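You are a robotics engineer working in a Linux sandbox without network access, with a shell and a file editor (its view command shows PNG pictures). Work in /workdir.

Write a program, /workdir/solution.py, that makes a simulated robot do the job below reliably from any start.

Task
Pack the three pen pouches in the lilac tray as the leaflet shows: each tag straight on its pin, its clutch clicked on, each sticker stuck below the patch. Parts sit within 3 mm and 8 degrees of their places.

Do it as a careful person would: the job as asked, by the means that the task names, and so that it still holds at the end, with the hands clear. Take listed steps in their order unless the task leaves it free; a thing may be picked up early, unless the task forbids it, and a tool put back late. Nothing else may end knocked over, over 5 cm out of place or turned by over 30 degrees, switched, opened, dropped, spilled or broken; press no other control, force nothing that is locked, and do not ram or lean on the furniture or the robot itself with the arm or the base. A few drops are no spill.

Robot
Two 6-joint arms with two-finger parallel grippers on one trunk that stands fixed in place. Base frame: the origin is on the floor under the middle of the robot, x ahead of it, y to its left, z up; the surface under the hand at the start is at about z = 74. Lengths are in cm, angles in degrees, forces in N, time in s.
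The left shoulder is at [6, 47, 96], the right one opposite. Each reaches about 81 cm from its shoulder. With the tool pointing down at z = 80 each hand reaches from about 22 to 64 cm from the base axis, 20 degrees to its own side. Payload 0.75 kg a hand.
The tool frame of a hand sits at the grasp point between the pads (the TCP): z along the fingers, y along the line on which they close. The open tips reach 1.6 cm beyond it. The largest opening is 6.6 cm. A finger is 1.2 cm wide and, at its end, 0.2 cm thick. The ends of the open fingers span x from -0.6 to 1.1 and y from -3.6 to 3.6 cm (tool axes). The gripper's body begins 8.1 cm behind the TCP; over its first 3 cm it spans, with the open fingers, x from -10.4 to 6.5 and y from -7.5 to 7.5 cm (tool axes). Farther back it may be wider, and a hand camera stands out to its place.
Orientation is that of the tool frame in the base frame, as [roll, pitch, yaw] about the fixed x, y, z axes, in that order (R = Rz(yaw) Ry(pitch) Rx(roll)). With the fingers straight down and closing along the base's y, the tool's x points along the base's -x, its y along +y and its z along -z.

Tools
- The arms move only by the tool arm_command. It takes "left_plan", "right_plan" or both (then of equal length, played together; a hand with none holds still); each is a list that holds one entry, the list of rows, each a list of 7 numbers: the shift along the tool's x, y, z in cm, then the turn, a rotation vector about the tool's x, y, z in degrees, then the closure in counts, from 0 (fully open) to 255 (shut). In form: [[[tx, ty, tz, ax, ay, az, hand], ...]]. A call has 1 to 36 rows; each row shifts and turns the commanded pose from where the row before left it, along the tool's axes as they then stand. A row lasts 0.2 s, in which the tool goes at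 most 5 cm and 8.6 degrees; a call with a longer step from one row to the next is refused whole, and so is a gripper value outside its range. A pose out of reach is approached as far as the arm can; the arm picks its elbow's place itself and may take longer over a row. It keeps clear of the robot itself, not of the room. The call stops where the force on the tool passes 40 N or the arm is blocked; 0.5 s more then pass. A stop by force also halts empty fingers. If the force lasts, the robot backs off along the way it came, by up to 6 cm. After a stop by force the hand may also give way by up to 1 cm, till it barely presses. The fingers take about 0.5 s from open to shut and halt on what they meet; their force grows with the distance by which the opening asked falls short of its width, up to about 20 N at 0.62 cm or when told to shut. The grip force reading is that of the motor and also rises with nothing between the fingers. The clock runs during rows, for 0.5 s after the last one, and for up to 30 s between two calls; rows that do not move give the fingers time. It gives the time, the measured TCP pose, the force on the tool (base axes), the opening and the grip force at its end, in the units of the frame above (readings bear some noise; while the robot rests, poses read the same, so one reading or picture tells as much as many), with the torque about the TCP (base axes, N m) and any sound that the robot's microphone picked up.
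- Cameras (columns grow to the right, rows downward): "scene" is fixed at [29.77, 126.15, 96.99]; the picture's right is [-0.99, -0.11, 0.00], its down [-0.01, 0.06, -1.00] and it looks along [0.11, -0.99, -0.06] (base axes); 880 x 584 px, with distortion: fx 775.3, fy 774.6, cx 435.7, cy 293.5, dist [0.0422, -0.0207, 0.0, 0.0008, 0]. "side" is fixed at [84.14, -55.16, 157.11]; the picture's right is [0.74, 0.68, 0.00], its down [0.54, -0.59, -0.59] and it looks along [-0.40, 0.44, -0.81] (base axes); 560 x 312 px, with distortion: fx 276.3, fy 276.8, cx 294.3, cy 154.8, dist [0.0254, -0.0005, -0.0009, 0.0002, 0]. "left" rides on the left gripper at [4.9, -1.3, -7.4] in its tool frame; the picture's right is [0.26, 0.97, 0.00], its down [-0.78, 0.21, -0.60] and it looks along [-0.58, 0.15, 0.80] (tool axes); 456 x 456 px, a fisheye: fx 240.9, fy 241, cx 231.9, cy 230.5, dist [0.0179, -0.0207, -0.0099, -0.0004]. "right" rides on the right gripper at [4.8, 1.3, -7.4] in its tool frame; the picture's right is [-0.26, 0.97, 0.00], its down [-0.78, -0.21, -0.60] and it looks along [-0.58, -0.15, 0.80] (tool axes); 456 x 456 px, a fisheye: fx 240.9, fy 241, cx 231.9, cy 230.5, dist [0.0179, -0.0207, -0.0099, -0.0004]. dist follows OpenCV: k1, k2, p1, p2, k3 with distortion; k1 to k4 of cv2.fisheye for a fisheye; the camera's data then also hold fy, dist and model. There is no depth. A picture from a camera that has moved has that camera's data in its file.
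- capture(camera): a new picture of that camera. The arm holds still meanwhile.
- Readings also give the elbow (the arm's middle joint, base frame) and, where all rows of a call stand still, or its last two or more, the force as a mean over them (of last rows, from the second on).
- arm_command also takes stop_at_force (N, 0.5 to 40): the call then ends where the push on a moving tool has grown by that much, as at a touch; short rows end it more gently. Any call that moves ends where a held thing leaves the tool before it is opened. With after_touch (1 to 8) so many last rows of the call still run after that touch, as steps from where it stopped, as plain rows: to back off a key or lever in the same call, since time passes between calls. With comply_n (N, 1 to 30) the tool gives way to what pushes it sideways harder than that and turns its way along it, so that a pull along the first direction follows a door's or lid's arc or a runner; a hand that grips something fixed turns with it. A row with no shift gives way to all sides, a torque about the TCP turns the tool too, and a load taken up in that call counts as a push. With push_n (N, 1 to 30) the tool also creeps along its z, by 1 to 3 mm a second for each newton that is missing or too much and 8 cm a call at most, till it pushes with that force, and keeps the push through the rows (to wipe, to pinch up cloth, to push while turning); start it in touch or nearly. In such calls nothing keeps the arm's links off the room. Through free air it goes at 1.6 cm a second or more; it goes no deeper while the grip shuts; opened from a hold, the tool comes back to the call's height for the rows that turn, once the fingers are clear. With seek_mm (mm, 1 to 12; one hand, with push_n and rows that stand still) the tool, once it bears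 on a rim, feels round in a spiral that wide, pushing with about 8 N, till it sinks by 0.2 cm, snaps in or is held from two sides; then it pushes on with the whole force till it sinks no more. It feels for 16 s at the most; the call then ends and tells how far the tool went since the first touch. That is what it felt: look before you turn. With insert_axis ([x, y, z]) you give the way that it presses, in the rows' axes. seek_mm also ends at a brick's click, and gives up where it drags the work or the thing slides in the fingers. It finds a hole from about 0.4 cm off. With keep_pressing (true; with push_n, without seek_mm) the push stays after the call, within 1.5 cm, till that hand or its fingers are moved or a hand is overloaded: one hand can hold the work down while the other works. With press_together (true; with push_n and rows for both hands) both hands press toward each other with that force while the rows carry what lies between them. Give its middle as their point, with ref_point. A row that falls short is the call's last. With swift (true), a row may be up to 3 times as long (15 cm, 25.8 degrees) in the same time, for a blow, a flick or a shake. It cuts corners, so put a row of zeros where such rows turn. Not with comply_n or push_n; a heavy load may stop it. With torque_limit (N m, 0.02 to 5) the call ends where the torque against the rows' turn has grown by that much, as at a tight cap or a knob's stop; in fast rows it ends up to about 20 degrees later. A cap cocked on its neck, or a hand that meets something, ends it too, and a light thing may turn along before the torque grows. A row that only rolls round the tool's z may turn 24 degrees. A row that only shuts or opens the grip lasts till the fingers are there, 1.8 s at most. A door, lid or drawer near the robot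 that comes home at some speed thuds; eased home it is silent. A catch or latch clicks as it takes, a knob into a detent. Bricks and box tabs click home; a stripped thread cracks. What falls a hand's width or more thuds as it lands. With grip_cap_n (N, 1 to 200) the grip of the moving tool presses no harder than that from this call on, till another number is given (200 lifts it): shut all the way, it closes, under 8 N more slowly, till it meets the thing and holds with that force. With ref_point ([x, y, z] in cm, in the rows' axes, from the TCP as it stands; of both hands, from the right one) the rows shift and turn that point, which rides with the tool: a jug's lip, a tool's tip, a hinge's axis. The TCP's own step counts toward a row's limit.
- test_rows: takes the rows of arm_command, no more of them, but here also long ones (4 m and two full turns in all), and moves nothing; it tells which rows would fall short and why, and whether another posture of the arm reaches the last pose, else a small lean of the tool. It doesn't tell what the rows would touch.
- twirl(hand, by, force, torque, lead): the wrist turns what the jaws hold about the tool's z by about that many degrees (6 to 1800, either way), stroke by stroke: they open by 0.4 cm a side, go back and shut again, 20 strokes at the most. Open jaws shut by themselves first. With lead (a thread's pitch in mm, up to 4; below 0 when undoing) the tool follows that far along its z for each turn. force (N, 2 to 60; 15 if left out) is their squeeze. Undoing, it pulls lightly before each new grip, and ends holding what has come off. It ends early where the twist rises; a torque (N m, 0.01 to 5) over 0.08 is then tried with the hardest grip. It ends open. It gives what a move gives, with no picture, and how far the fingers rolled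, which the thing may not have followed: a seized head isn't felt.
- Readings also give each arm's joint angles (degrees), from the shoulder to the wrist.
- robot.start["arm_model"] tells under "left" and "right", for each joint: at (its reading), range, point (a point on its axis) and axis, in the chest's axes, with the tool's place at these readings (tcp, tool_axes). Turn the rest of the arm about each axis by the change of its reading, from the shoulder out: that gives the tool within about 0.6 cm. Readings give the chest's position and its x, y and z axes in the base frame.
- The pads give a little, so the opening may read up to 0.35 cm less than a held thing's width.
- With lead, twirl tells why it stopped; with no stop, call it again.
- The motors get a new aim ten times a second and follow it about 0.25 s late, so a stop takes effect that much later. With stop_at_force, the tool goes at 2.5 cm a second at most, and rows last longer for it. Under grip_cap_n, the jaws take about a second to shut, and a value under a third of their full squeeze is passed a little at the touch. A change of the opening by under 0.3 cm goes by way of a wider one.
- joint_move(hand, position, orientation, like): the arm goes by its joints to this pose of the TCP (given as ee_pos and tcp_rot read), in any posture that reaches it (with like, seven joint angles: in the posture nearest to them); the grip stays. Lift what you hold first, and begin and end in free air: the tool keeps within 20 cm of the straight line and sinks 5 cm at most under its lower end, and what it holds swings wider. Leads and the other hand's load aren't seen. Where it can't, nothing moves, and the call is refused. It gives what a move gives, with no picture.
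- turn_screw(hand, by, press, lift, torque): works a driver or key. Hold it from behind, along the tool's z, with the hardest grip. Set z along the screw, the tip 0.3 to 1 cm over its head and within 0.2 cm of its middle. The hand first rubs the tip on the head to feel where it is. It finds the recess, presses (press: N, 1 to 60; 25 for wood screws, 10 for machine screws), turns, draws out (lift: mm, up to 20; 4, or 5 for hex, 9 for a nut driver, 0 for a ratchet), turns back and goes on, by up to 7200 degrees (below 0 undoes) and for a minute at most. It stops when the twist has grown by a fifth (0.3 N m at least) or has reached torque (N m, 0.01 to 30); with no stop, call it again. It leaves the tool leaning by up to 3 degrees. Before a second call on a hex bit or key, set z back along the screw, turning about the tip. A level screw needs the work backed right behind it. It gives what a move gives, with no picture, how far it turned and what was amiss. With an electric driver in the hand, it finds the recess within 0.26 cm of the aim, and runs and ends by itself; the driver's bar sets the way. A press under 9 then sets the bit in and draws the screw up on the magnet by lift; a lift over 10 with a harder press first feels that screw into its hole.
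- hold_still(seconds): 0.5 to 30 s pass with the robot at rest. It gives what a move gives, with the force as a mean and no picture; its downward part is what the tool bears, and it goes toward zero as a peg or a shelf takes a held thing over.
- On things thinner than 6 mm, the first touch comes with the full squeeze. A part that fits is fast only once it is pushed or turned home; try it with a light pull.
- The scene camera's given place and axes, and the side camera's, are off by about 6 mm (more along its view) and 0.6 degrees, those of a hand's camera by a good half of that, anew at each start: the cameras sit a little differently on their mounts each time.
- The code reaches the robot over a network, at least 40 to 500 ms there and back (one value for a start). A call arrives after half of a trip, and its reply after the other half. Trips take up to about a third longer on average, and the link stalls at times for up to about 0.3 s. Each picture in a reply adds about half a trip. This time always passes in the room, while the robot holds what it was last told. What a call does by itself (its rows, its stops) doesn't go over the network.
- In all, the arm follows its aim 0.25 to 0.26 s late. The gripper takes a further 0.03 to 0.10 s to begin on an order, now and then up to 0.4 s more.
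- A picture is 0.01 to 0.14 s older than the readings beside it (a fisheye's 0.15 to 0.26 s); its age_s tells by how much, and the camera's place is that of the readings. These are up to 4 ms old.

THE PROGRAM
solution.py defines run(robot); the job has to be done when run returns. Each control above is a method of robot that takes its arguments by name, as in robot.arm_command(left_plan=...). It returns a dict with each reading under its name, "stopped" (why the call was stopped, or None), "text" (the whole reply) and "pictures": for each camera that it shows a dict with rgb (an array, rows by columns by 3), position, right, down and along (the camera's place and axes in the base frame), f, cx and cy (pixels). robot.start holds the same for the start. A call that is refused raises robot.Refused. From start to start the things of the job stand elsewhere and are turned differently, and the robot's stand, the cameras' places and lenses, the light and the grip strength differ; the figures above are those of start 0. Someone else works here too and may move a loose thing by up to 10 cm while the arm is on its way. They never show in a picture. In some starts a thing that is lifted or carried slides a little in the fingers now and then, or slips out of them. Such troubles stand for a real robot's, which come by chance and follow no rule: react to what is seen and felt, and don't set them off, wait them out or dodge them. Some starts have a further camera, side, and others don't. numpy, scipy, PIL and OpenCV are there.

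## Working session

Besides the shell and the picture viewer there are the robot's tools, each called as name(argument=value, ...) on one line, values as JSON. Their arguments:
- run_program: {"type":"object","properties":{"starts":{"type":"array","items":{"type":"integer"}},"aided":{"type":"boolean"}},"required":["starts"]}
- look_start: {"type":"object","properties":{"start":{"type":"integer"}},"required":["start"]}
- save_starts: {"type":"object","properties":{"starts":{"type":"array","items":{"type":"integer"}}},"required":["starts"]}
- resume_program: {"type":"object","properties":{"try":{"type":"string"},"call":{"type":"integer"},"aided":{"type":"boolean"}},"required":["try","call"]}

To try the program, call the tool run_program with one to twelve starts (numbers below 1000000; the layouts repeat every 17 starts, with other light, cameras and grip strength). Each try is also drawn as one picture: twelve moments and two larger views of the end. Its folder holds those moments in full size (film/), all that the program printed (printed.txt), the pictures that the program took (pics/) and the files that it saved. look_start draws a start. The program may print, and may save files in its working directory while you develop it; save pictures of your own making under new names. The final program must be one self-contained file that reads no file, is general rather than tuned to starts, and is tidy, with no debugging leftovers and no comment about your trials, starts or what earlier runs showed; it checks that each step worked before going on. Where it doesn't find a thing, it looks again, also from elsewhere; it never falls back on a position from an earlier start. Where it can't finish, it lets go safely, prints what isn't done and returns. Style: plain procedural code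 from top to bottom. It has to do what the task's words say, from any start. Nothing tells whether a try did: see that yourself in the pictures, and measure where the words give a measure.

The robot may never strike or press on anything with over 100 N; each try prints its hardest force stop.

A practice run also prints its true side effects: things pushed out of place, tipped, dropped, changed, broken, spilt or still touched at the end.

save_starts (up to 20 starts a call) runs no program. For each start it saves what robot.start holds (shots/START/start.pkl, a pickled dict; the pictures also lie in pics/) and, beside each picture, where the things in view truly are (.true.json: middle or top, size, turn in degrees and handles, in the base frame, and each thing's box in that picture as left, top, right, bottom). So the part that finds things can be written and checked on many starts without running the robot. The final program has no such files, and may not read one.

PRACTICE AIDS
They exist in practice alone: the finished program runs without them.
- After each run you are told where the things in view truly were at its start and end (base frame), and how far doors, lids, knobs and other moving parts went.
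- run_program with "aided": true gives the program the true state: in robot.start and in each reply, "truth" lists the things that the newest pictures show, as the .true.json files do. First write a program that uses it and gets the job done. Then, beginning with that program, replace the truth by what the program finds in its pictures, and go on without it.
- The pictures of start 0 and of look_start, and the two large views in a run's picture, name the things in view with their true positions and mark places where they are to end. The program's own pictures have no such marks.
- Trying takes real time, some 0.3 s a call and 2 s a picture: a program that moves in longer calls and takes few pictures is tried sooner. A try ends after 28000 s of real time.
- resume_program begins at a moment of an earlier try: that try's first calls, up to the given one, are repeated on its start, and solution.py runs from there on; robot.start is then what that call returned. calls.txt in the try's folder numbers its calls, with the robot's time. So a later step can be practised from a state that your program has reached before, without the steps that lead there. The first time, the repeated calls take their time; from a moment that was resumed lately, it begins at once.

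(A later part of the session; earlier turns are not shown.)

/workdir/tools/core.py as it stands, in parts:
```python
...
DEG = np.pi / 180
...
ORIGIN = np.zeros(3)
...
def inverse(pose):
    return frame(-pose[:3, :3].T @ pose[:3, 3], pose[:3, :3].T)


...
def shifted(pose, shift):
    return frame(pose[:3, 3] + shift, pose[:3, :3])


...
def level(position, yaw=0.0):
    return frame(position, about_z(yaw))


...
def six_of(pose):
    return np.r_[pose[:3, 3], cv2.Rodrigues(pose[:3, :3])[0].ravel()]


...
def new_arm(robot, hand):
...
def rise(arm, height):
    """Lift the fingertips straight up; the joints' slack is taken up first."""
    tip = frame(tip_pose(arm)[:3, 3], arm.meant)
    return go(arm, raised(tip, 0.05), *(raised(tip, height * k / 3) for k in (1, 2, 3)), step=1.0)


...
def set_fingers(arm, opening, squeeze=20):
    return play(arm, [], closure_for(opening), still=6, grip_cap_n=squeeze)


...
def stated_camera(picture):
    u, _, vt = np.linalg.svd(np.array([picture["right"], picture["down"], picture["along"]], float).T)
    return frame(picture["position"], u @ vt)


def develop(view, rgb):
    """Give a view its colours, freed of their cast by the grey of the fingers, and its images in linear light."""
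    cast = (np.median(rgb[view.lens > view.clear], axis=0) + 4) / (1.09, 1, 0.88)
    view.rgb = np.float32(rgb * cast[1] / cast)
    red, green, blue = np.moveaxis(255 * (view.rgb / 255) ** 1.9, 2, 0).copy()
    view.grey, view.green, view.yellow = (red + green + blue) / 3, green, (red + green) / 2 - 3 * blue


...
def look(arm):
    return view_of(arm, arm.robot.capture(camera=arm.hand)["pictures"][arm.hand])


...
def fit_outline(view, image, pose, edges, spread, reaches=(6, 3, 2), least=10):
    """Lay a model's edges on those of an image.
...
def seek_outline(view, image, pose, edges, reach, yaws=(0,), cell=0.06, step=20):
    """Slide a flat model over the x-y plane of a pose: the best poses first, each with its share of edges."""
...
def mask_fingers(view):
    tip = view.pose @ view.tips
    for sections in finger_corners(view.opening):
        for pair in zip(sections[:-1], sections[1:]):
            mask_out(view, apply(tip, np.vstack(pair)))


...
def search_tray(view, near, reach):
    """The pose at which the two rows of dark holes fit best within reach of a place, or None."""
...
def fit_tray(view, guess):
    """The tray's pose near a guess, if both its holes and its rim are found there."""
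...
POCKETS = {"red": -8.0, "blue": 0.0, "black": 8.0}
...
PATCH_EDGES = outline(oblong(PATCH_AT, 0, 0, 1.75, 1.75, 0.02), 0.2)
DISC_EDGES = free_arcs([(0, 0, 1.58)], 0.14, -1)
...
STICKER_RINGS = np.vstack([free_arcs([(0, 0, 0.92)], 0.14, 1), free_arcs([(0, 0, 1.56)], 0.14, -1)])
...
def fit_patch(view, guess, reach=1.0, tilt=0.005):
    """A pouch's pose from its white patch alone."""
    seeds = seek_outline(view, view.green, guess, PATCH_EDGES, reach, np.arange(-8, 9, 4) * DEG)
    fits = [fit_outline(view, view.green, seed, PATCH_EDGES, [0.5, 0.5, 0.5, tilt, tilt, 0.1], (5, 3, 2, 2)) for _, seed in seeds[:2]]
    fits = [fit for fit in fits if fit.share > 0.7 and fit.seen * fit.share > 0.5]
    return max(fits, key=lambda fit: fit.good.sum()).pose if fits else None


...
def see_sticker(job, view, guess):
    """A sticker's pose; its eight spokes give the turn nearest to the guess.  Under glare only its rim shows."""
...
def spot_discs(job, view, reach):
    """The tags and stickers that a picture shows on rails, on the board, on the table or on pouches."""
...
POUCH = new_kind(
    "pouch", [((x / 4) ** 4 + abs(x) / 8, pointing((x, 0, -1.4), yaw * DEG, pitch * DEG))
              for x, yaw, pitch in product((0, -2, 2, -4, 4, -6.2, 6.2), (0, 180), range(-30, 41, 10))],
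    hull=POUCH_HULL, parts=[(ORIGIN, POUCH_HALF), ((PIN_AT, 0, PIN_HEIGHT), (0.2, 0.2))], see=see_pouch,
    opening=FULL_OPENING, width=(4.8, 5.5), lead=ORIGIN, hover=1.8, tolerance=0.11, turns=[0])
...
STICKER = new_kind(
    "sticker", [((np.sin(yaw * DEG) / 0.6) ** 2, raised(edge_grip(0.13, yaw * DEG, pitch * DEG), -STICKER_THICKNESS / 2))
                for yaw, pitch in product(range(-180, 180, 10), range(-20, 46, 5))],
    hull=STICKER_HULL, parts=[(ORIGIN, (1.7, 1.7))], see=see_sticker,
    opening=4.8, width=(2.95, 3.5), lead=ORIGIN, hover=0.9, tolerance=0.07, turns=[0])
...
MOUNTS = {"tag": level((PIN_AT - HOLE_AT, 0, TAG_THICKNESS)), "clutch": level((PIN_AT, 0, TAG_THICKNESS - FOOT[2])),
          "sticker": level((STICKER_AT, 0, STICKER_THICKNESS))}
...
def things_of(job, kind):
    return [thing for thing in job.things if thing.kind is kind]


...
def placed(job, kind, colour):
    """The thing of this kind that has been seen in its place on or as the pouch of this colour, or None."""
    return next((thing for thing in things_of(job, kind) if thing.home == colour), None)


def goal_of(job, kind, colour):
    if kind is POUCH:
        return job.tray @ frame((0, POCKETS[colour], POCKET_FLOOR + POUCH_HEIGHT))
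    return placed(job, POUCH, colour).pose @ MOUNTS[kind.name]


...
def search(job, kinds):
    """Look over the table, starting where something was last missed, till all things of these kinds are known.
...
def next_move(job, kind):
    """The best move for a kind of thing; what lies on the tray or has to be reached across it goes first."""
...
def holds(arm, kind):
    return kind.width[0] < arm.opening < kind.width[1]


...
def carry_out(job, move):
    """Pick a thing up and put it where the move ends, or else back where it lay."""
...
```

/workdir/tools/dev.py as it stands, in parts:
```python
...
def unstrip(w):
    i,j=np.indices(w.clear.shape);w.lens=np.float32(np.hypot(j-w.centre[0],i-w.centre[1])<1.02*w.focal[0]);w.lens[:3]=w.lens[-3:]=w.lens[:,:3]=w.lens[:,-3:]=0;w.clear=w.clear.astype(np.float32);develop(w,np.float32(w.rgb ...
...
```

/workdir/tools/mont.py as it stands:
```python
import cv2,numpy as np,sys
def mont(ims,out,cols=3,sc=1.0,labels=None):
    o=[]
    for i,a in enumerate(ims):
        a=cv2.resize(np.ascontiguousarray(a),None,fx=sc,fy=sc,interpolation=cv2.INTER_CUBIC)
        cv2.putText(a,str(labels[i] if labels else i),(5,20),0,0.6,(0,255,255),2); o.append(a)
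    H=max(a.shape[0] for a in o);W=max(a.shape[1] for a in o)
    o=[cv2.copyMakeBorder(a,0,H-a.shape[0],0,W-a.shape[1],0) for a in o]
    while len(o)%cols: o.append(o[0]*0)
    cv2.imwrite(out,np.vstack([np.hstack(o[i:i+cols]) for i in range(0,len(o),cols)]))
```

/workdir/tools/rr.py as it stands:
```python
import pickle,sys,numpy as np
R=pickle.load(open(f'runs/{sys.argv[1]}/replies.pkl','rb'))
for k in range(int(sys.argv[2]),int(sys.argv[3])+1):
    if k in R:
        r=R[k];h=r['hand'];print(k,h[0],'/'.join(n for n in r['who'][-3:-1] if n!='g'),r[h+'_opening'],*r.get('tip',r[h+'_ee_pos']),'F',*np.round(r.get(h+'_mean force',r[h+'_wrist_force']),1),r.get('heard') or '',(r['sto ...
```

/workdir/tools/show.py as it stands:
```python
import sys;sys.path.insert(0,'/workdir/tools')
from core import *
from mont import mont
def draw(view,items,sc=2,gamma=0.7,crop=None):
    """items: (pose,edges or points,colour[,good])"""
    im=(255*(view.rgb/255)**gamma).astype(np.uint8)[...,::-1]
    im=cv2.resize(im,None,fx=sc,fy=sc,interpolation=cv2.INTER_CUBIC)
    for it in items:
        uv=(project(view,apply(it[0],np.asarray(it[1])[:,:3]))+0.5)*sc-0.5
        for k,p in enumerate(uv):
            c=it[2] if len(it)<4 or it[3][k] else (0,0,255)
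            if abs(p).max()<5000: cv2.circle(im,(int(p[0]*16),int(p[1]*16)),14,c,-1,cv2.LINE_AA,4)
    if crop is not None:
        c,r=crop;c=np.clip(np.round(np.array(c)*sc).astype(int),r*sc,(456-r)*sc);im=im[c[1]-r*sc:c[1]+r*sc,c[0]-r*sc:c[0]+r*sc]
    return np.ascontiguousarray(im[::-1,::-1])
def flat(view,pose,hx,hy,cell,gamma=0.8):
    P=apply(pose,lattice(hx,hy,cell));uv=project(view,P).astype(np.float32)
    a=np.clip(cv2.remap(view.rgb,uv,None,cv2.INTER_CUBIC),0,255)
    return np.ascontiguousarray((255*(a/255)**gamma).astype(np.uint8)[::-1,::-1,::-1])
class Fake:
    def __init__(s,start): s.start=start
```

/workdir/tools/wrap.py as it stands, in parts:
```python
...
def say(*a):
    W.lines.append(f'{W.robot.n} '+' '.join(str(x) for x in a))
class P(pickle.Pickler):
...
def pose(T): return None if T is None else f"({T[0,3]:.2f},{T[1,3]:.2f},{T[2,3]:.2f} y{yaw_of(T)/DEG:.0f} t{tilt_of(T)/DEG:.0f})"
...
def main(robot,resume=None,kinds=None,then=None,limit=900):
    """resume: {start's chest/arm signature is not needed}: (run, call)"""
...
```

View /workdir/runs/048_start109/film.png

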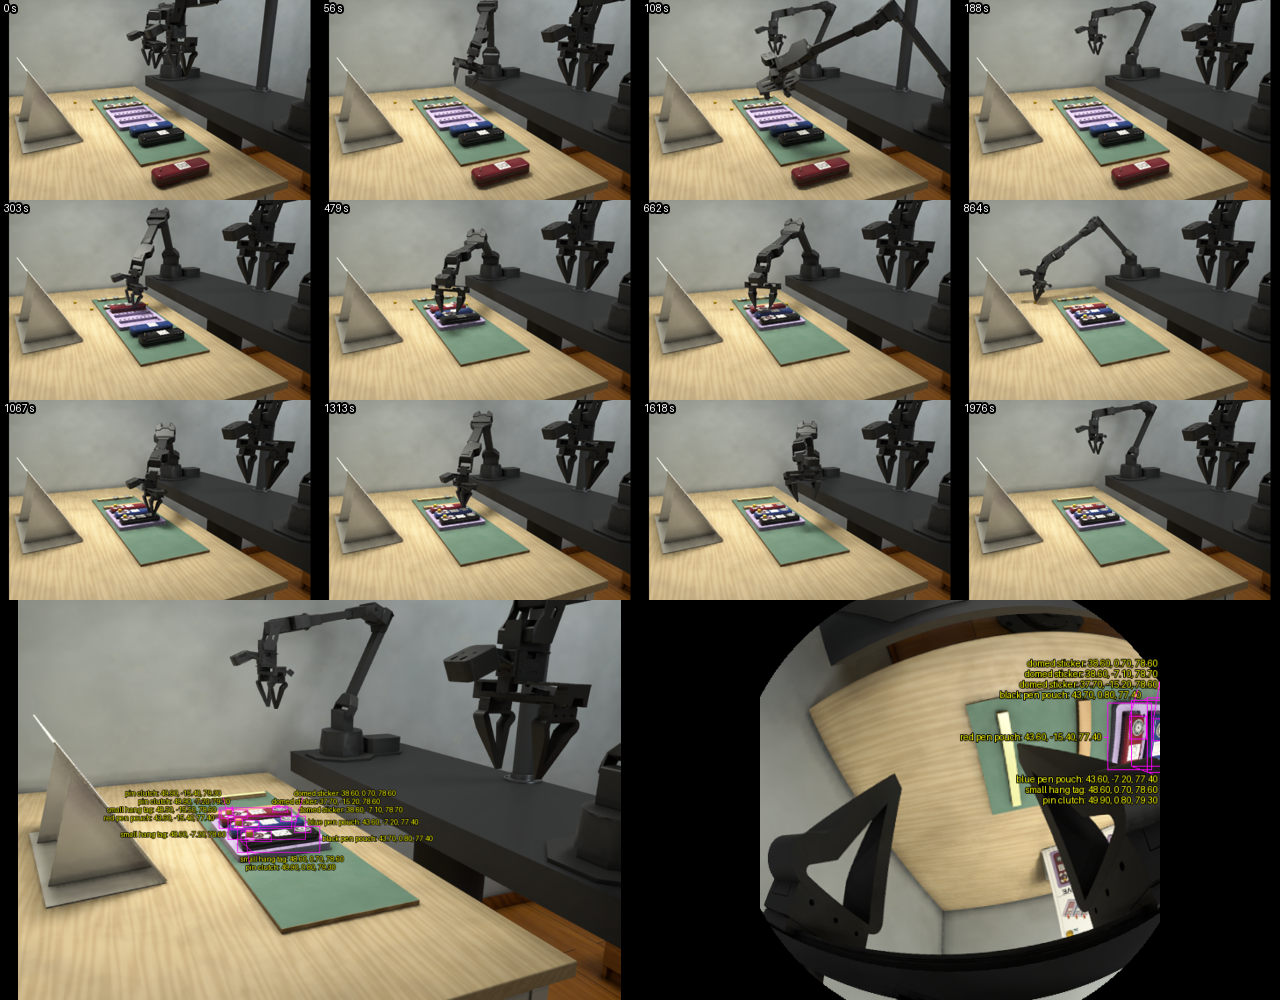

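```bash
cd /workdir && cat > tools/pp.py <<'E'
import sys,glob,cv2;sys.path.insert(0,'/workdir/tools')
from mont import mont
run,a,b=sys.argv[1],int(sys.argv[2]),int(sys.argv[3])
fs=sorted(f for f in glob.glob(f'/workdir/runs/{run}/pics/*.png') if a<=int(f.split('/')[-1].split('_')[0])<=b)
n=len(fs);print(n)
mont([cv2.imread(f) for f in fs],'/workdir/v/a.png',3 if n<=6 else 4 if n<=12 else 6,.9 if n<=6 else .7 if n<=12 else .5,[f.split('/')[-1][:-4] for f in fs])
E
ls runs/048_start109/pics | grep png | awk -F_ '$1>480 && $1<690' | tr '\n' ' '; awk '$2>1200 && $2<1500' runs/048_start109/calls.txt | grep capture | tr '\n' ';'
```

```text
481_right.png 490_right.png 512_right.png 514_right.png 528_right.png 537_right.png 559_right.png 561_right.png 575_right.png 585_right.png 604_right.png 606_right.png 618_right.png 624_right.png 643_right.png 645_right.png 659_right.png 665_right.png 667_right.png 669_right.png 671_right.png 673_right.png 675_right.png 677_right.png 680_right.png 683_left.png 685_left.png 687_left.png 455 1223.3 s capture;457 1227.1 s capture;470 1256.9 s capture;479 1281.1 s capture;500 1327.6 s capture;502 1331.2 s capture;516 1363.0 s capture;525 1387.0 s capture;544 1429.6 s capture;546 1436.1 s capture;557 1467.7 s capture;563 1482.4 s capture;
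```

```bash
cd /workdir && python3 tools/pp.py 048_start109 604 675
```

```text
13
```

View /workdir/v/a.png

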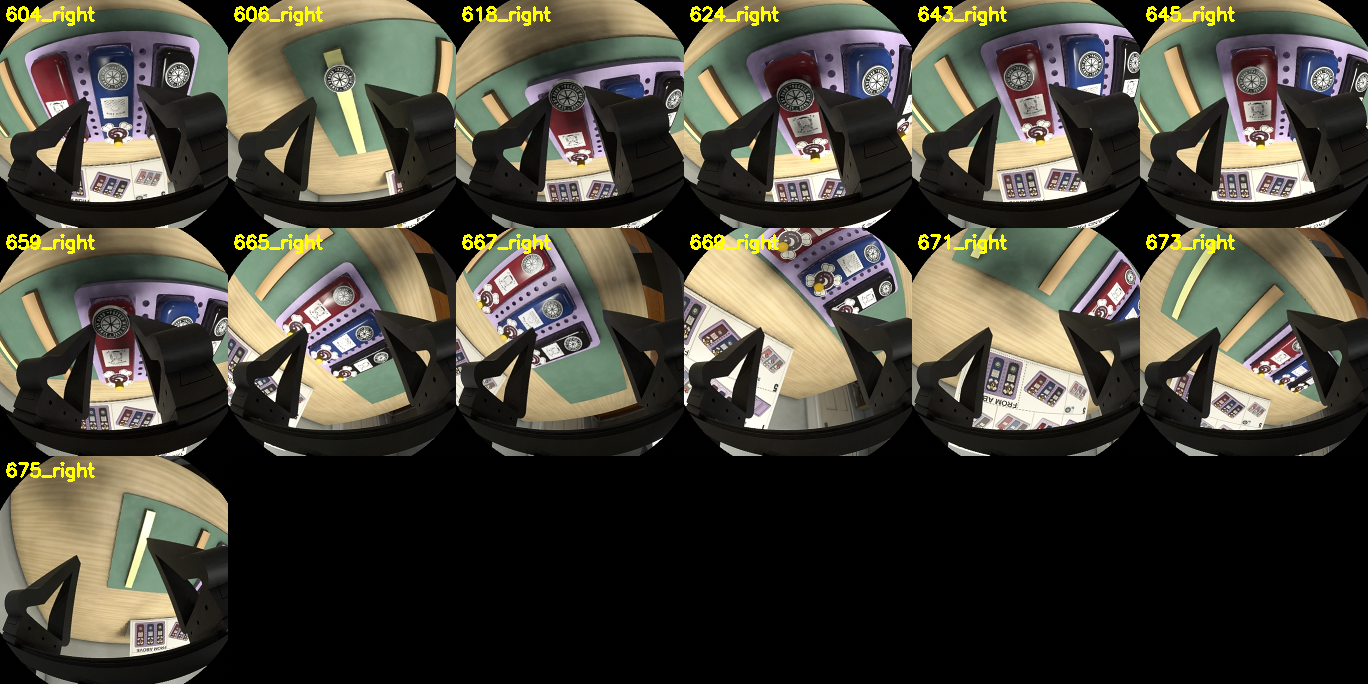

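```bash
cd /workdir/tools && cat dev.py show.py | head -70; cat ../runs/048_start109/pics/665_right.json | cut -c1-600
```

```text
from core import *
import core,pickle,copy,sys
np.set_printoptions(precision=2,suppress=True,linewidth=200)
def strip(v):
    w=copy.copy(v);w.hand=v.arm.hand;w.tips=v.arm.tips.copy();w.mount=v.arm.mount.copy();w.arm=None;w.rgb=(v.rgb/np.maximum(1,v.rgb.max(axis=(0,1))/255)).round().astype(np.uint8);w.grey=w.green=w.yellow=w.lens=None;w.clear=v.clear.astype(np.uint8);return w
def unstrip(w):
    i,j=np.indices(w.clear.shape);w.lens=np.float32(np.hypot(j-w.centre[0],i-w.centre[1])<1.02*w.focal[0]);w.lens[:3]=w.lens[-3:]=w.lens[:,:3]=w.lens[:,-3:]=0;w.clear=w.clear.astype(np.float32);develop(w,np.float32(w.rgb));return w
def save_arms(arms,path):
    pickle.dump({h:{k:v for k,v in vars(a).items() if k not in('robot','other','reply')} for h,a in arms.items()},open(path,'wb'))
def load_arms(robot,path):
    arms={h:SimpleNamespace(robot=robot,**d) for h,d in pickle.load(open(path,'rb')).items()}
    return arms
def truth(r,name=''):
    T=r['truth'];out={}
    if isinstance(T,dict): T=[t for v in T.values() for t in (v['things'] if isinstance(v,dict) else v)]
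    for t in T:
        if name in t['name']: out[(t['name'],tuple(t['centre']))]=t
    return list(out.values())
C0=np.array([43.3,-12.5,76.5])
class Lab:
    def __init__(s,robot,path,c=C0):
        s.robot=robot;s.arms=load_arms(robot,path);s.log=[];s.c=np.array(c)
    def shot(s,a,name,*names,info=None):
        r=s.robot.capture(camera=a.hand);v=view_of(a,r['pictures'][a.hand]);T=[]
        for n in names:
            for t in truth(r,n):
                T.append(t);print('   T',t['name'],np.array(t['centre'])-s.c,{k:t[k] for k in t if k not in('name','centre','box','size')})
        s.log.append((name,strip(v),dict(info=info,truth=truth(r) if 'truth' in r else None)));return v
    def say(s,a,name):
        T=tip_pose(a);r=a.reply
        extra=[l for l in r['text'].split('\n') if not l.startswith(('left','right','chest','time_s'))]
        print(name,'tip',T[:3,3],'lead',(a.aim-a.q)/DEG,'F',a.force,'open',a.opening,'ff',r[a.hand+'_finger_force'],r['stopped'],extra)
    def end(s):
        pickle.dump(s.log,open('log.pkl','wb'));save_arms(s.arms,'arms.pkl')
class Counted:
    def __init__(s,robot,count): s.r=robot;s.n=count;s.states={};s.replies={};s.arms=None;s.start=robot.start;s.Refused=robot.Refused;s.extra=lambda:None
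    def keep(s):
        if s.arms: s.states[s.n]=pickle.dumps({h:{k:v for k,v in vars(a).items() if k not in('robot','other','reply')} for h,a in s.arms.items()})
    def __getattr__(s,name):
        f=getattr(s.r,name)
        def g(**k):
            s.keep();s.n+=1;r=f(**k);s.replies[s.n]={k:v for k,v in r.items() if k not in('pictures','truth')};return r
        return g
class Lab2(Lab):
    def __init__(s,robot,run,call,c=C0):
        import os
        s.robot=Counted(robot,call);s.log=[];s.c=np.array(c);p=f'/workdir/runs/{run}/'
        D=pickle.loads(pickle.load(open(p+'states.pkl','rb'))[call]) if os.path.exists(p+'states.pkl') else pickle.load(open(p+'arms.pkl','rb'))
        s.arms={h:SimpleNamespace(robot=s.robot,**d) for h,d in D.items()};s.robot.arms=s.arms
        for a in s.arms.values():
            if not hasattr(a,'meant'): a.meant=tip_pose(a)[:3,:3]
    def shot(s,a,name,*names,info=None,near=None):
        r=s.robot.capture(camera=a.hand);v=view_of(a,r['pictures'][a.hand]);near=tip_pose(a)[:3,3] if near is None else near
        for n in names:
            T=[t for t in truth(r,n) if 'leaflet' not in t['name']]
            if not T: print('   T no',n);continue
            t=min(T,key=lambda t:np.linalg.norm(t['centre']-s.c-near));print('   T',n,np.array(t['centre'])-s.c,'yaw',t['yaw']+90,'tilt',t['tilt'],np.array(t['foot_top_z'])-76.5)
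        s.log.append((name,strip(v),dict(info=info,truth=truth(r) if 'truth' in r else None)));return v
    def say(s,a,name):
        T=tip_pose(a);r=a.reply
        extra=[l for l in r['text'].split('\n') if not l.startswith(('left','right','chest','time_s'))]
        print(s.robot.n,name,T[:3,3],'lead',np.round((a.aim-a.q)/DEG,1),'F',np.round(a.force,1),'o',a.opening,r['stopped'] or '',extra or '')
    def end(s):
        s.robot.keep();pickle.dump(s.log,open('log.pkl','wb'));pickle.dump(s.robot.states,open('states.pkl','wb'));pickle.dump(s.robot.replies,open('replies.pkl','wb'));print('calls',s.robot.n)
def S(T): return six_of(T)*[1,1,1,57.3,57.3,57.3]
def patch(v,T=level((0,0,2))):
    r=seek_outline(v,v.grey,T,PATCH_EDGES,1,np.arange(-4,5,2)*DEG)
    f=fit_outline(v,v.grey,r[0][1],PATCH_EDGES,[.5,.5,.5,.005,.005,.1],(4,2,2))
    if f.share<.9 or f.seen<.9: print('  patch',f.share,f.seen)
    return f.pose
{"position": [35.13, -19.52, 96.89], "right": [-0.7735, 0.6303, 0.0659], "down": [0.5265, 0.5815, 0.6201], "along": [0.3526, 0.5144, -0.7817], "f": 240.9, "cx": 231.9, "cy": 230.5, "fy": 241.0, "dist": [0.0179, -0.0207, -0.0099, -0.0004], "model": "fisheye", "age_s": 0.198}
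```

```bash
cd /workdir/tools && cat > pv.py <<'E'
from dev import *;import json
def pview(run,name,C):
    d=json.load(open(f'/workdir/runs/{run}/pics/{name}.json'));rgb=cv2.imread(f'/workdir/runs/{run}/pics/{name}.png')[...,::-1]
    hand=name.split('_')[1];S=pickle.load(open('/workdir/shots/0/start.pkl','rb'))
    from show import Fake
    arm=new_arm(Fake(S),hand)
    v=SimpleNamespace(pose=shifted(stated_camera(d),-np.array(C)),tips=arm.tips,opening=6.6,focal=np.array([d['f'],d['fy']]),centre=np.array([d['cx'],d['cy']]),dist=d['dist'],rgb=rgb,clear=np.zeros((456,456)))
    unstrip(v);v.clear=v.lens.copy();mask_fingers(v);develop(v,np.float32(rgb));return v
E
cat > t37.py <<'E'
from pv import *
C=(43.5,-7.3,76.5);job=SimpleNamespace(tray=np.eye(4),rails=[],things=[SimpleNamespace(kind=POUCH,pose=level((0,y,2)),home=c) for c,y in POCKETS.items()])
for n in ('665_right','667_right','673_right','677_right','690_right','692_right','694_right','696_right'):
    v=pview('048_start109',n,C);g=search_tray(v,ORIGIN,6);f=g is not None and fit_tray(v,g)
    if not f: print(n,'no tray');continue
    v.pose=inverse(f.pose)@v.pose;print(n,v.pose[:3,3],[(k.name,np.round(p[:3,3],1)) for k,p in spot_discs(job,v,28)])
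    for y in(-8,0,8):
        G=level((-5.8 if y<0 else -5,y,2.3));s=seek_outline(v,v.grey,G,DISC_EDGES,1,cell=.12)
        if s:
            f=fit_outline(v,v.grey,s[0][1],STICKER_RINGS,[0.5, 0.5, 0.3, 0.05, 0.05, 0], (3, 2), 5);print('   ',y,round(s[0][0],2),f.pose[:3,3],round(f.share,2),round(f.seen,2),round(f.miss,2))
    print('   rank',[(round(float(s),2),np.round(p[:2,3]).tolist()) for s,p in seek_outline(v,v.grey,level((*v.pose[:2,3],1.9)),DISC_EDGES,28,cell=.12)[:12]])
E
python3 t37.py
```

```text
665_right [ -8.73 -12.04  21.15] [('tag', array([5.1, 8.2, 2. ])), ('tag', array([5.1, 0.2, 2.1])), ('sticker', array([-4.6, 10. ,  0.4]))]
    -8 0.33 [-6.75 -7.11  2.13] 0.26 1.0 1.38
    0 0.18 [-5.88  1.08  2.18] 0.31 1.0 1.35
    8 0.11 [-3.93  7.29  2.22] 0.39 1.0 1.28
   rank [(0.95, [5.0, 0.0]), (0.89, [5.0, 8.0]), (0.72, [5.0, 5.0]), (0.54, [-3.0, -7.0]), (0.54, [5.0, -8.0]), (0.53, [-7.0, -10.0]), (0.53, [2.0, 5.0]), (0.5, [-4.0, -10.0]), (0.48, [-0.0, 5.0]), (0.47, [-2.0, -0.0]), (0.47, [3.0, 2.0]), (0.44, [2.0, -2.0])]
667_right [-10.8   -4.5   20.89] [('tag', array([ 5.2, -8.2,  1.9])), ('tag', array([5.4, 0.2, 1.8])), ('sticker', array([-4.4,  9.1,  0.7]))]
    -8 0.33 [-6.74 -8.84  2.35] 0.43 1.0 1.2
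    0 0.23 [-3.99  0.99  2.07] 0.27 1.0 1.41
    8 0.23 [-5.94  8.7   2.22] 0.31 1.0 1.4
   rank [(0.95, [5.0, -8.0]), (0.78, [5.0, 0.0]), (0.6, [-3.0, -9.0]), (0.56, [-7.0, 6.0]), (0.54, [5.0, -5.0]), (0.53, [-7.0, 1.0]), (0.52, [-7.0, -9.0]), (0.51, [-7.0, 8.0]), (0.49, [-3.0, 6.0]), (0.48, [-7.0, -1.0]), (0.48, [5.0, -3.0]), (0.48, [-3.0, 9.0])]
673_right no tray
677_right no tray
690_right [-10.29  -8.6   21.86] [('tag', array([5.2, 0.2, 2. ])), ('tag', array([ 5.2, -8.2,  2. ])), ('sticker', array([-4.5,  9.5,  0.5]))]
    -8 0.29 [-6.73 -9.02  2.68] 0.27 1.0 1.39
    0 0.21 [-4.81  0.36  1.94] 0.95 0.9 0.28
    8 0.18 [-4.82  8.31  2.04] 0.69 0.84 0.65
   rank [(0.96, [5.0, -8.0]), (0.95, [5.0, 0.0]), (0.68, [-3.0, -7.0]), (0.56, [-7.0, -2.0]), (0.55, [-7.0, -9.0]), (0.55, [7.0, -33.0]), (0.54, [-7.0, 9.0]), (0.54, [-7.0, 6.0]), (0.54, [-7.0, 1.0]), (0.51, [5.0, -3.0]), (0.48, [3.0, -7.0]), (0.48, [-4.0, -33.0])]
692_right [-13.23  -0.93  21.14] [('tag', array([5.4, 0.1, 1.8])), ('tag', array([5.3, 8.2, 1.9])), ('sticker', array([-5.3, -8.4,  1.1])), ('sticker', array([-4.4,  0.3,  1.1]))]
    -8 0.33 [-6.79 -8.77  2.36] 0.41 1.0 1.26
    0 0.22 [-4.1  -0.94  2.45] 0.28 1.0 1.41
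    8 0.23 [-4.93  8.08  2.19] 0.6 0.56 0.91
   rank [(0.94, [5.0, 0.0]), (0.91, [5.0, 8.0]), (0.55, [-3.0, -9.0]), (0.53, [-8.0, 1.0]), (0.53, [-7.0, -6.0]), (0.48, [-7.0, -9.0]), (0.44, [-2.0, 6.0]), (0.44, [-7.0, 6.0]), (0.44, [-3.0, -6.0]), (0.43, [-7.0, -1.0]), (0.42, [-2.0, 1.0]), (0.42, [6.0, 13.0])]
694_right [-10.06 -10.2   21.13] [('tag', array([ 5.2, -8.1,  2. ])), ('tag', array([5.2, 0.2, 1.9])), ('tag', array([5.2, 8.2, 2. ]))]
    -8 0.34 [-6.66 -6.96  1.75] 0.37 1.0 1.25
    0 0.33 [-4.97  0.21  2.28] 0.59 0.58 0.94
   rank [(0.95, [5.0, 0.0]), (0.9, [5.0, 8.0]), (0.67, [5.0, -8.0]), (0.61, [6.0, 5.0]), (0.54, [2.0, 5.0]), (0.49, [-3.0, -6.0]), (0.49, [3.0, -7.0]), (0.47, [5.0, -3.0]), (0.46, [-7.0, -9.0]), (0.45, [18.0, 8.0]), (0.44, [-7.0, -2.0]), (0.43, [3.0, 2.0])]
696_right [-12.32  -3.42  20.91] [('tag', array([ 5.3, -8.2,  1.9])), ('tag', array([5.2, 8.2, 1.9])), ('sticker', array([-5.5, -8.1,  1.4]))]
    -8 0.34 [-6.81 -8.79  2.44] 0.45 1.0 1.18
    0 0.23 [-4.06  0.95  2.2 ] 0.25 1.0 1.46
    8 0.21 [-3.96  8.79  2.16] 0.32 1.0 1.38
   rank [(0.95, [5.0, -8.0]), (0.91, [5.0, 8.0]), (0.6, [-3.0, -9.0]), (0.54, [-7.0, -9.0]), (0.53, [-7.0, -6.0]), (0.53, [-7.0, 1.0]), (0.52, [-7.0, 6.0]), (0.5, [-7.0, -1.0]), (0.49, [-2.0, 6.0]), (0.47, [-0.0, -5.0]), (0.45, [5.0, 6.0]), (0.45, [-3.0, 9.0])]
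```

```bash
cd /workdir/tools && cat > t37.py <<'E'
from pv import *;from show import *;from mont import mont
C=(43.5,-7.3,76.5);job=SimpleNamespace(tray=np.eye(4),rails=[],things=[SimpleNamespace(kind=POUCH,pose=level((0,y,2)),home=c) for c,y in POCKETS.items()])
o=[]
for n in ('618_right','624_right','643_right','645_right','659_right'):
    v=pview('048_start109',n,C);v.clear=v.lens
    G=level((0,-8,2));s=seek_outline(v,v.green,G,PATCH_EDGES,3,np.arange(-8,9,2)*DEG)
    f=fit_outline(v,v.green,s[0][1],PATCH_EDGES,[1,1,1,.1,.1,.1],(6,4,2,2));v.pose=G@inverse(f.pose)@v.pose
    for z in (2.3,3,4,4.5):
        p=see_sticker(job,v,level((-5.1,-8,z)))
        if p is not None: break
    print(n,round(f.share,2),None if p is None else S(inverse(G)@p))
    o.append(cv2.resize(cv2.imread(f'/workdir/runs/048_start109/pics/{n}.png')[70:290,120:340],(440,440),interpolation=cv2.INTER_CUBIC))
mont(o,'/workdir/v/a.png',3)
E
python3 t37.py; awk '$1>=546 && $1<=563' ../runs/048_start109/calls.txt | tr '\n' ';'
```

```text
618_right 0.56 None
624_right 1.0 [-5.03  0.02  0.81 -0.11  0.04 -0.  ]
643_right 1.0 [-5.01 -0.41  0.25  0.2   0.24  0.64]
645_right 1.0 [-5.01 -0.45  0.27  0.65  0.72  1.13]
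659_right 1.0 None
546 1436.1 s capture;547 1439.0 s arm_command;548 1442.3 s arm_command;549 1446.5 s arm_command;550 1448.9 s arm_command;551 1451.4 s arm_command;552 1453.8 s arm_command;553 1456.2 s arm_command;554 1459.1 s arm_command;555 1462.2 s arm_command;556 1467.0 s arm_command;557 1467.7 s capture;558 1471.0 s arm_command;559 1474.2 s arm_command;560 1478.4 s arm_command;561 1480.0 s arm_command;562 1481.8 s arm_command;563 1482.4 s capture;
```

View /workdir/v/a.png

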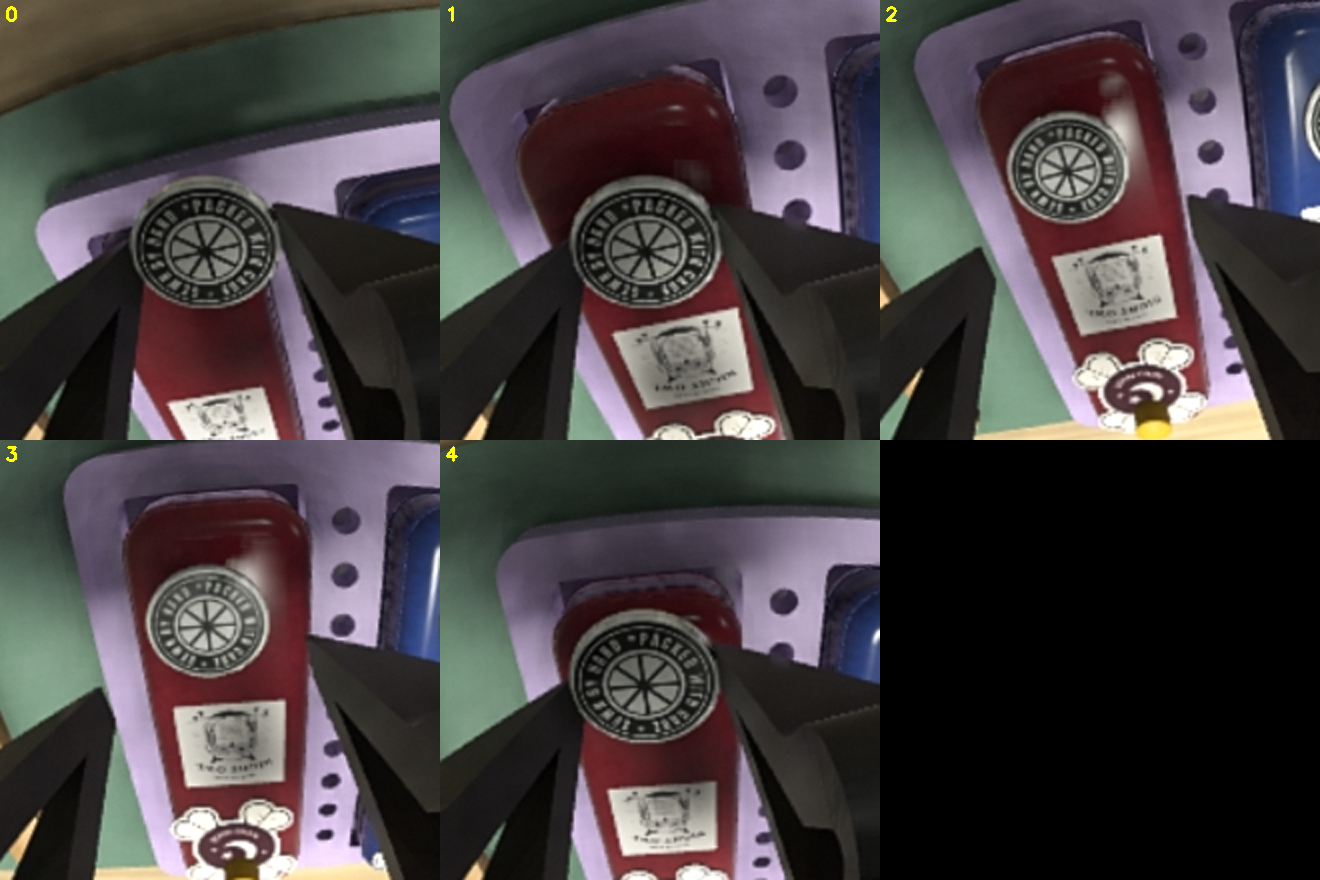

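```bash
cd /workdir && awk '$1>=471 && $1<=512' runs/047_start39/trace.txt | cut -c1-200; python3 tools/rr.py 047_start39 484 512 | cut -c1-200; awk '$1>=456 && $1<=495' runs/047_start61/trace.txt | cut -c1-200;python3 tools/rr.py 047_start61 468 495 | cut -c1-200
```

```text
471  patch (0.19,7.77,2.02 y-0 t0)
471  CHECK v72 sticker black True (0.13,0.13,-0.03 y-0 t0) T(-4.8,8.0,2.1 y-1 t0)
471 MOVE sticker right 1 (-0.52,-33.52,-0.64 y-0 t0) y-0p15 > blue y0p15
473  seen v73 True (-0.88,-33.84,-0.02 y0 t0) T(-0.8,-33.7,-0.2 y0 t0)
476  home True [-0.06 -0.11 -0.04] 2c drag 4.0
479  reached True [-0.05 -0.15  0.06] F -0.4
481  picked (0.06,0.00,-0.01 y0 t0) 3.26
483  held v74 (-0.01,-0.02,0.02 y-0 t0) (-11.31,-0.43,3.66 y-0 t1) T(-11.3,-0.4,3.5 y0 t1)
483  patch (-0.34,-0.22,2.07 y0 t0)
487  home True [-0.07 -0.03 -0.1 ] 3c drag 3.8
491  held v75 (-0.00,0.01,-0.00 y-0 t0) (-5.53,-0.29,2.45 y1 t0) T(-5.5,-0.3,2.3 y1 t0)
495  lowered True [ 0.14  0.1  -0.06] [-3.19 -5.28  7.84]
503  home True [-0.21 -0.1  -0.22] 5c drag 2.0
512  patch (0.08,-0.10,1.93 y0 t0)
512  CHECK v76 sticker blue False (-0.13,-0.40,-0.06 y1 t0) T(-5.1,-0.4,2.1 y2 t0)
512 MOVE sticker left 1 (-5.14,-0.53,2.17 y2 t0) y-8p5 > blue y-10p5
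484 r travel/go 3.26 -5.52 -0.26 4.63 F -5.6 -9.7 1.8  
485 r home_in 3.26 -5.41 0.23 3.56 F 0.6 2.8 3.8  
486 r home_in/sink_to 3.26 -5.39 0.21 3.17 F 1.1 3.0 3.3  
487 r home_in 3.26 -5.3 -0.26 3.0 F 2.2 4.8 1.6  
488 r lower/sink_to 3.26 -5.25 -0.19 2.91 F 1.2 3.4 3.4  
489 r lower/sink_to 3.26 -5.25 -0.21 2.64 F 0.8 3.1 3.5  
490 r lower/sink_to 3.26 -5.27 -0.31 2.31 F -2.1 -3.2 3.1  
492 r lower/sink_to 3.26 -5.23 -0.28 2.15 F -1.9 -2.4 3.6  
493 r lower/sink_to 3.26 -5.15 -0.18 2.18 F 1.7 3.8 4.9  
494 r lower/sink_to 3.26 -5.11 -0.13 2.18 F 1.1 2.1 6.1  
495 r lower/sink_to 3.26 -5.1 -0.14 2.15 F -3.2 -5.3 7.8  
496 r carry_out/let_go 4.78 -5.08 -0.14 2.02 F -3.7 -6.4 6.8  
497 r rise/go 4.77 -4.99 -0.26 4.32 F -1.2 -0.3 -5.5  
498 r carry_out/press_down 0.0 -4.86 0.07 4.92 F 7.3 14.5 -3.2  
499 r home_in 0.0 -4.9 -0.03 4.63 F 4.3 7.7 1.5  
500 r home_in/sink_to 0.0 -4.85 0.04 4.52 F 1.3 3.2 3.2  
501 r home_in/sink_to 0.0 -4.82 0.03 4.06 F 1.1 2.6 3.6  
502 r home_in/sink_to 0.0 -4.79 0.06 3.4 F 1.0 2.7 3.4  
503 r home_in 0.0 -5.18 -0.36 3.08 F 3.6 7.8 1.3  
504 r press_down/sink_to 0.0 -5.14 -0.34 2.97 F 2.3 4.3 2.5  
505 r press_down/sink_to 0.0 -5.11 -0.3 2.75 F -0.1 0.9 3.3  
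506 r press_down/sink_to 0.0 -5.08 -0.27 2.48 F -0.9 -0.6 4.6  
507 r press_down/sink_to 0.0 -4.99 -0.19 2.46 F 1.2 3.8 6.6  
508 r press_down/sink_to 0.0 -4.95 -0.11 2.46 F 0.4 2.4 8.8  
509 r rise/go 0.0 -4.84 -0.08 5.01 F -1.0 -0.3 -5.4  
510 r carry_out/press_down 4.78 -4.83 -0.04 5.12 F -0.5 0.3 -5.1  
511 r travel/go 4.78 -4.87 -0.11 5.57 F -0.8 -2.2 2.8  
456  patch (-0.18,-0.06,2.10 y-0 t0)
456  CHECK v70 sticker blue True (0.09,-0.02,-0.12 y1 t0) T(-5.2,-0.1,2.2 y0 t0)
456 MOVE sticker right 1 (-7.26,-33.89,-0.66 y-0 t0) y-0p5 > red y-1p5
458  seen v71 True (-7.77,-33.50,-0.13 y-0 t0) T(-7.8,-33.6,-0.2 y0 t0)
462  home True [-0.03  0.09  0.17] 3c drag 3.8
466  reached True [0.06 0.02 0.03] F -0.1
468  picked (0.03,0.00,-0.01 y0 t0) 3.26
470  held v72 (-0.10,-0.01,0.03 y-8 t0) (-9.23,-6.50,4.28 y-10 t0) T(-9.2,-6.5,4.1 y-10 t1)
470  patch (-0.18,-8.05,2.09 y-1 t0)
474  home True [ 0.05 -0.03  0.11] 3c drag 4.0
477  held v73 (-0.00,0.00,-0.00 y0 t0) (-5.28,-8.05,2.70 y0 t0) T(-5.2,-8.1,2.5 y0 t0)
480  lowered True [ 0.04 -0.05 -0.07] [-0.9   0.54  8.6 ]
487  home True [-0.07  0.06  0.16] 4c drag 4.1
495  patch (-0.14,-7.92,2.07 y-0 t0)
495  CHECK v74 sticker red False (0.05,0.32,-0.15 y1 t0) T(-5.2,-7.6,2.2 y1 t0)
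495 MOVE sticker right 1 (-5.19,-7.58,2.22 y1 t0) y1p5 > red y-0p5
468 r rise/go 3.26 -7.67 -33.71 2.48 F -0.9 1.5 -6.5  
469 r travel/go 3.26 -9.17 -6.47 4.03 F 2.4 -0.6 4.1  
471 r travel/go 3.26 -5.9 -7.68 4.4 F -6.0 -1.3 2.2  
472 r home_in 3.26 -4.79 -7.85 3.44 F -0.0 1.0 3.7  
473 r home_in/sink_to 3.26 -4.73 -7.85 3.1 F 1.3 1.1 3.6  
474 r home_in 3.26 -5.17 -8.01 3.16 F 1.2 1.8 4.0  
475 r lower/sink_to 3.26 -5.21 -8.02 2.77 F 1.6 2.4 3.7  
476 r lower/sink_to 3.26 -5.21 -8.01 2.47 F 1.0 2.0 3.9  
478 r lower/sink_to 3.26 -5.22 -8.04 2.27 F 0.8 1.0 4.0  
479 r lower/sink_to 3.26 -5.2 -8.03 2.11 F 1.2 1.1 3.8  
480 r lower/sink_to 3.26 -5.18 -8.02 2.07 F -0.9 0.5 8.6  
481 r carry_out/let_go 4.79 -5.14 -8.04 2.1 F -1.4 -1.6 0.6  
482 r rise/go 4.79 -5.02 -8.05 4.86 F -1.3 -0.8 -6.1  
483 r carry_out/press_down 0.0 -4.87 -8.03 5.03 F 0.2 -0.3 -4.3  
484 r home_in 0.0 -4.3 -7.42 4.34 F 1.6 2.0 3.6  
485 r home_in/sink_to 0.0 -4.23 -7.4 3.65 F 1.7 2.1 3.9  
486 r home_in/sink_to 0.0 -4.21 -7.41 3.24 F 0.8 1.0 3.9  
487 r home_in 0.0 -4.87 -7.87 3.41 F 1.5 2.0 4.1  
488 r press_down/sink_to 0.0 -4.86 -7.9 3.14 F 0.5 1.9 4.2  
489 r press_down/sink_to 0.0 -4.8 -7.9 2.78 F 1.8 2.3 3.5  
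490 r press_down/sink_to 0.0 -4.81 -7.89 2.4 F 1.3 2.1 4.4  
491 r press_down/sink_to 0.0 -4.77 -7.88 2.36 F -1.2 0.1 12.7  
492 r rise/go 0.0 -4.84 -7.94 5.23 F -1.4 -1.8 -5.7  
493 r carry_out/press_down 4.74 -4.9 -7.86 5.25 F -1.6 -0.0 0.7  
494 r travel/go 4.74 -4.86 -8.01 5.37 F 1.1 -0.3 3.3  
```

```bash
cd /workdir/tools && cat > t38.py <<'E'
import glob,re,pickle,numpy as np
for f in sorted(glob.glob('/workdir/runs/04[3-9]*/trace.txt')+glob.glob('/workdir/runs/0[5-9]*/trace.txt')):
    R=pickle.load(open(f.replace('trace.txt','replies.pkl'),'rb'));cur=None
    for l in open(f):
        w=l.split()
        if len(w)<2: continue
        if w[1]=='MOVE': cur=dict(m=' '.join(w[-3:]),arm=w[3]) if w[2]=='sticker' and w[3]!='none' else None
        if cur is None: continue
        if w[1]=='reached': cur['reach']=re.search(r'\[(.*?)\]',l).group(1).split()[2]
        if w[1]=='held': cur.setdefault('hz',[]).append(re.search(r'\((.*?) ',l).group(1).split(',')[2] if 'UNSEEN' not in l else '?')
        if w[1]=='lowered': cur['low']=re.findall(r'\[(.*?)\]',l)[0].split();cur['n']=int(w[0])
        if w[1]=='CHECK' and 'n' in cur:
            n=cur['n'];F=lambda k:round(R[k].get(R[k]['hand']+'_mean force',R[k][R[k]['hand']+'_wrist_force'])[2],1)
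            print(f.split('/')[-2][4:],cur['arm'][0],cur['m'],'reach',cur.get('reach'),'hz',cur.get('hz'),'low',cur['low'],'F',F(n),F(n+1),'dy_open',round(R[n+1]['tip'][1]-R[n]['tip'][1],2),re.search(r'\(.*?\)',l).group(0));cur=None
E
python3 t38.py
```

```text
start44 r > red y0p5 reach -0.03 hz ['-0.00', '-0.01', '-0.02', '-0.00'] low ['0.05', '0.04', '-0.02'] F 9.3 0.6 dy_open 0.0 (0.05,-0.01,-0.04 y1 t0)
start38 r > black y39p25 reach 0.03 hz ['0.01', '-0.01'] low ['0.06', '0.15', '-0.05'] F 7.8 7.0 dy_open -0.08 (-0.01,0.02,0.00 y0 t0)
start38 r > blue y0p15 reach -0.01 hz ['-0.00', '-0.01'] low ['0.23', '0.07', '-0.02'] F 8.3 5.9 dy_open -0.01 (0.17,-0.02,-0.00 y3 t0)
start39 r > black y39p25 reach 0. hz ['0.01', '-0.02'] low ['0.14', '0.13', '0.09'] F 8.4 7.2 dy_open 0.14 (0.13,0.13,-0.03 y-0 t0)
start39 r > blue y0p15 reach 0.06 hz ['0.02', '-0.00'] low ['0.14', '0.1', '-0.06'] F 7.8 6.8 dy_open 0.0 (-0.13,-0.40,-0.06 y1 t0)
start39 l > blue y-10p5 reach -0.16 hz ['0.01', '0.00'] low ['-0.03', '-0.03', '-0.01'] F 8.7 6.3 dy_open -0.01 (0.03,-0.00,-0.09 y1 t0)
start39 r > red y-0p5 reach -0. hz ['-0.01', '-0.00'] low ['-0.', '0.03', '-0.02'] F 7.9 5.2 dy_open -0.07 (-0.07,-0.04,-0.02 y0 t0)
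start61 r > black y-1p5 reach 0.05 hz ['0.06', '-0.01'] low ['0.03', '-0.06', '-0.06'] F 7.9 0.3 dy_open -0.03 (0.04,-0.11,-0.16 y-0 t0)
start61 r > blue y-0p5 reach 0.07 hz ['0.04', '-0.02'] low ['0.1', '0.', '-0.03'] F 9.3 0.6 dy_open 0.02 (0.09,-0.02,-0.12 y1 t0)
start61 r > red y-1p5 reach 0.03 hz ['0.03', '-0.00'] low ['0.04', '-0.05', '-0.07'] F 8.6 0.7 dy_open -0.02 (0.05,0.32,-0.15 y1 t0)
start61 r > red y-0p5 reach -0.14 hz ['0.05', '-0.02'] low ['-0.01', '-0.05', '-0.05'] F 8.6 0.5 dy_open 0.0 (-0.00,-0.04,-0.09 y1 t0)
start63 r > black y0p5 reach 0.03 hz ['-0.03', '0.00'] low ['0.06', '-0.06', '-0.08'] F 8.8 -0.1 dy_open -0.14 (0.03,-0.17,-0.04 y0 t0)
start63 r > blue y-0p5 reach 0.04 hz ['0.04', '-0.01'] low ['0.09', '0.01', '-0.01'] F 9.4 6.5 dy_open -0.03 (0.11,0.06,-0.05 y1 t0)
start63 r > red y0p5 reach -0.06 hz ['0.08', '-0.01'] low ['0.12', '-0.06', '0.11'] F 9.7 7.5 dy_open -0.03 (0.14,0.12,-0.01 y1 t0)
```

```bash
cd /workdir && cat > solution.py <<'E'
import sys; sys.path.insert(0,'/workdir/tools')
import wrap
from wrap import *
def rel(job,arm,tag):
    v=core.look(arm);p=placed(job,POUCH,'red');P=fit_patch(v,p.pose)
    s=see_sticker(job,v,goal_of(job,STICKER,'red'))
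    if s is None or P is None: return None
    return six_of(inverse(P@MOUNTS['sticker'])@s)*[1,1,1,57,57,57]
def then(job):
    old=core.let_go;N=[0];out=[]
    def let_go(arm,opening):
        if not arm.load or not holds(arm,STICKER): return old(arm,opening)
        k=N[0]%2;N[0]+=1;a=rel(job,arm,'held');F=arm.force[2];o=[];arm.load=[]
        if k: set_fingers(arm,3.65);o.append(rel(job,arm,''));o.append(arm.opening)
        set_fingers(arm,opening);o.append(rel(job,arm,''));F2=arm.force[2]
        rise(arm,2.5);o.append(rel(job,arm,''))
        f=lambda x:None if x is None else x if np.ndim(x)==0 else np.round(x[[0,1,2,5]],2).tolist()
        say('REL',k,round(F,1),round(F2,1),f(a),[f(x) for x in o])
    core.let_go=let_go
    core.press_down=lambda *a:None
    for n in range(22):
        for t in things_of(job,STICKER): t.home=None;t.failures=0
        m=core.next_move(job,STICKER)
        if not m: break
        core.carry_out(job,m)
def run(robot): wrap.main(robot,resume=('047_start61',85),then=then,limit=1100)
E
cat > /tmp/e1.py <<'E'
import sys; sys.path.insert(0,'/workdir/tools')
import wrap
E
sed -i 's/^            for a in job.arms.values(): a.heard=.*$/            for a in job.arms.values(): a.heard=""\n            if not hasattr(job,"before_leaflet"): job.before_leaflet=[t.pose[:2,3] for t in job.things]/' tools/wrap.py; grep -n before_leaflet tools/wrap.py
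```

```text
87:            if not hasattr(job,"before_leaflet"): job.before_leaflet=[t.pose[:2,3] for t in job.things]
```

resume_program(try="047_start61", call=85, aided=true)

```text
start 61: the program ran to its end; ended at 1586 s after 730 calls; force stops 0; side effects: none; picture: runs/049_start61/film.png
truly, at the start (base frame, cm): black pen pouch middle [52.2, 19.4, 76.1], turned -95.0 degrees; small hang tag middle [35.9, -46.5, 76.2], turned -87.0 degrees; domed sticker middle [35.9, -61.1, 76.3], turned -90.0 degrees; blue pen pouch middle [30.7, -4.8, 77.0], turned -55.0 degrees; small hang tag middle [42.5, -46.5, 76.2], turned -94.0 degrees; domed sticker middle [42.5, -61.1, 76.3], turned -90.0 degrees; red pen pouch middle [50.2, 0.8, 77.0], turned 117.0 degrees; small hang tag middle [49.1, -46.5, 76.2], turned -88.0 degrees; domed sticker middle [49.1, -61.1, 76.3], turned -90.0 degrees; pin clutch middle [27.9, -26.3, 74.6], turned 157.0 degrees; pin clutch middle [55.5, -56.4, 74.6], turned 23.0 degrees; pin clutch middle [41.8, -69.6, 74.6], turned -98.0 degrees; lilac packing tray middle [43.3, -27.5, 75.7], turned -90.0 degrees; green work board middle [42.5, -27.5, 75.0], turned -90.0 degrees
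truly, at the end (base frame, cm): black pen pouch middle [52.2, 19.4, 76.1], turned -95.0 degrees; small hang tag middle [36.0, -46.5, 76.2], turned -87.0 degrees; domed sticker middle [36.0, -61.1, 76.3], turned -90.0 degrees; blue pen pouch middle [30.8, -4.8, 77.0], turned -55.0 degrees; small hang tag middle [42.6, -46.5, 76.2], turned -94.0 degrees; domed sticker middle [42.6, -61.1, 76.3], turned -90.0 degrees; red pen pouch middle [44.1, -35.1, 77.4], turned -89.0 degrees; small hang tag middle [49.2, -46.5, 76.2], turned -88.0 degrees; domed sticker middle [39.0, -35.1, 78.6], turned -89.0 degrees; pin clutch middle [27.9, -26.3, 74.6], turned 157.0 degrees; pin clutch middle [55.5, -56.4, 74.6], turned 23.0 degrees; pin clutch middle [41.8, -69.6, 74.6], turned -98.0 degrees; green work board middle [42.6, -27.5, 75.0], turned -90.0 degrees; lilac packing tray middle [43.9, -27.3, 75.7], turned -89.0 degrees; tagging leaflet middle [77.3, -36.4, 87.3], turned -97.0 degrees
calls 815 views 158 real 831 cpu 16 home 2
```

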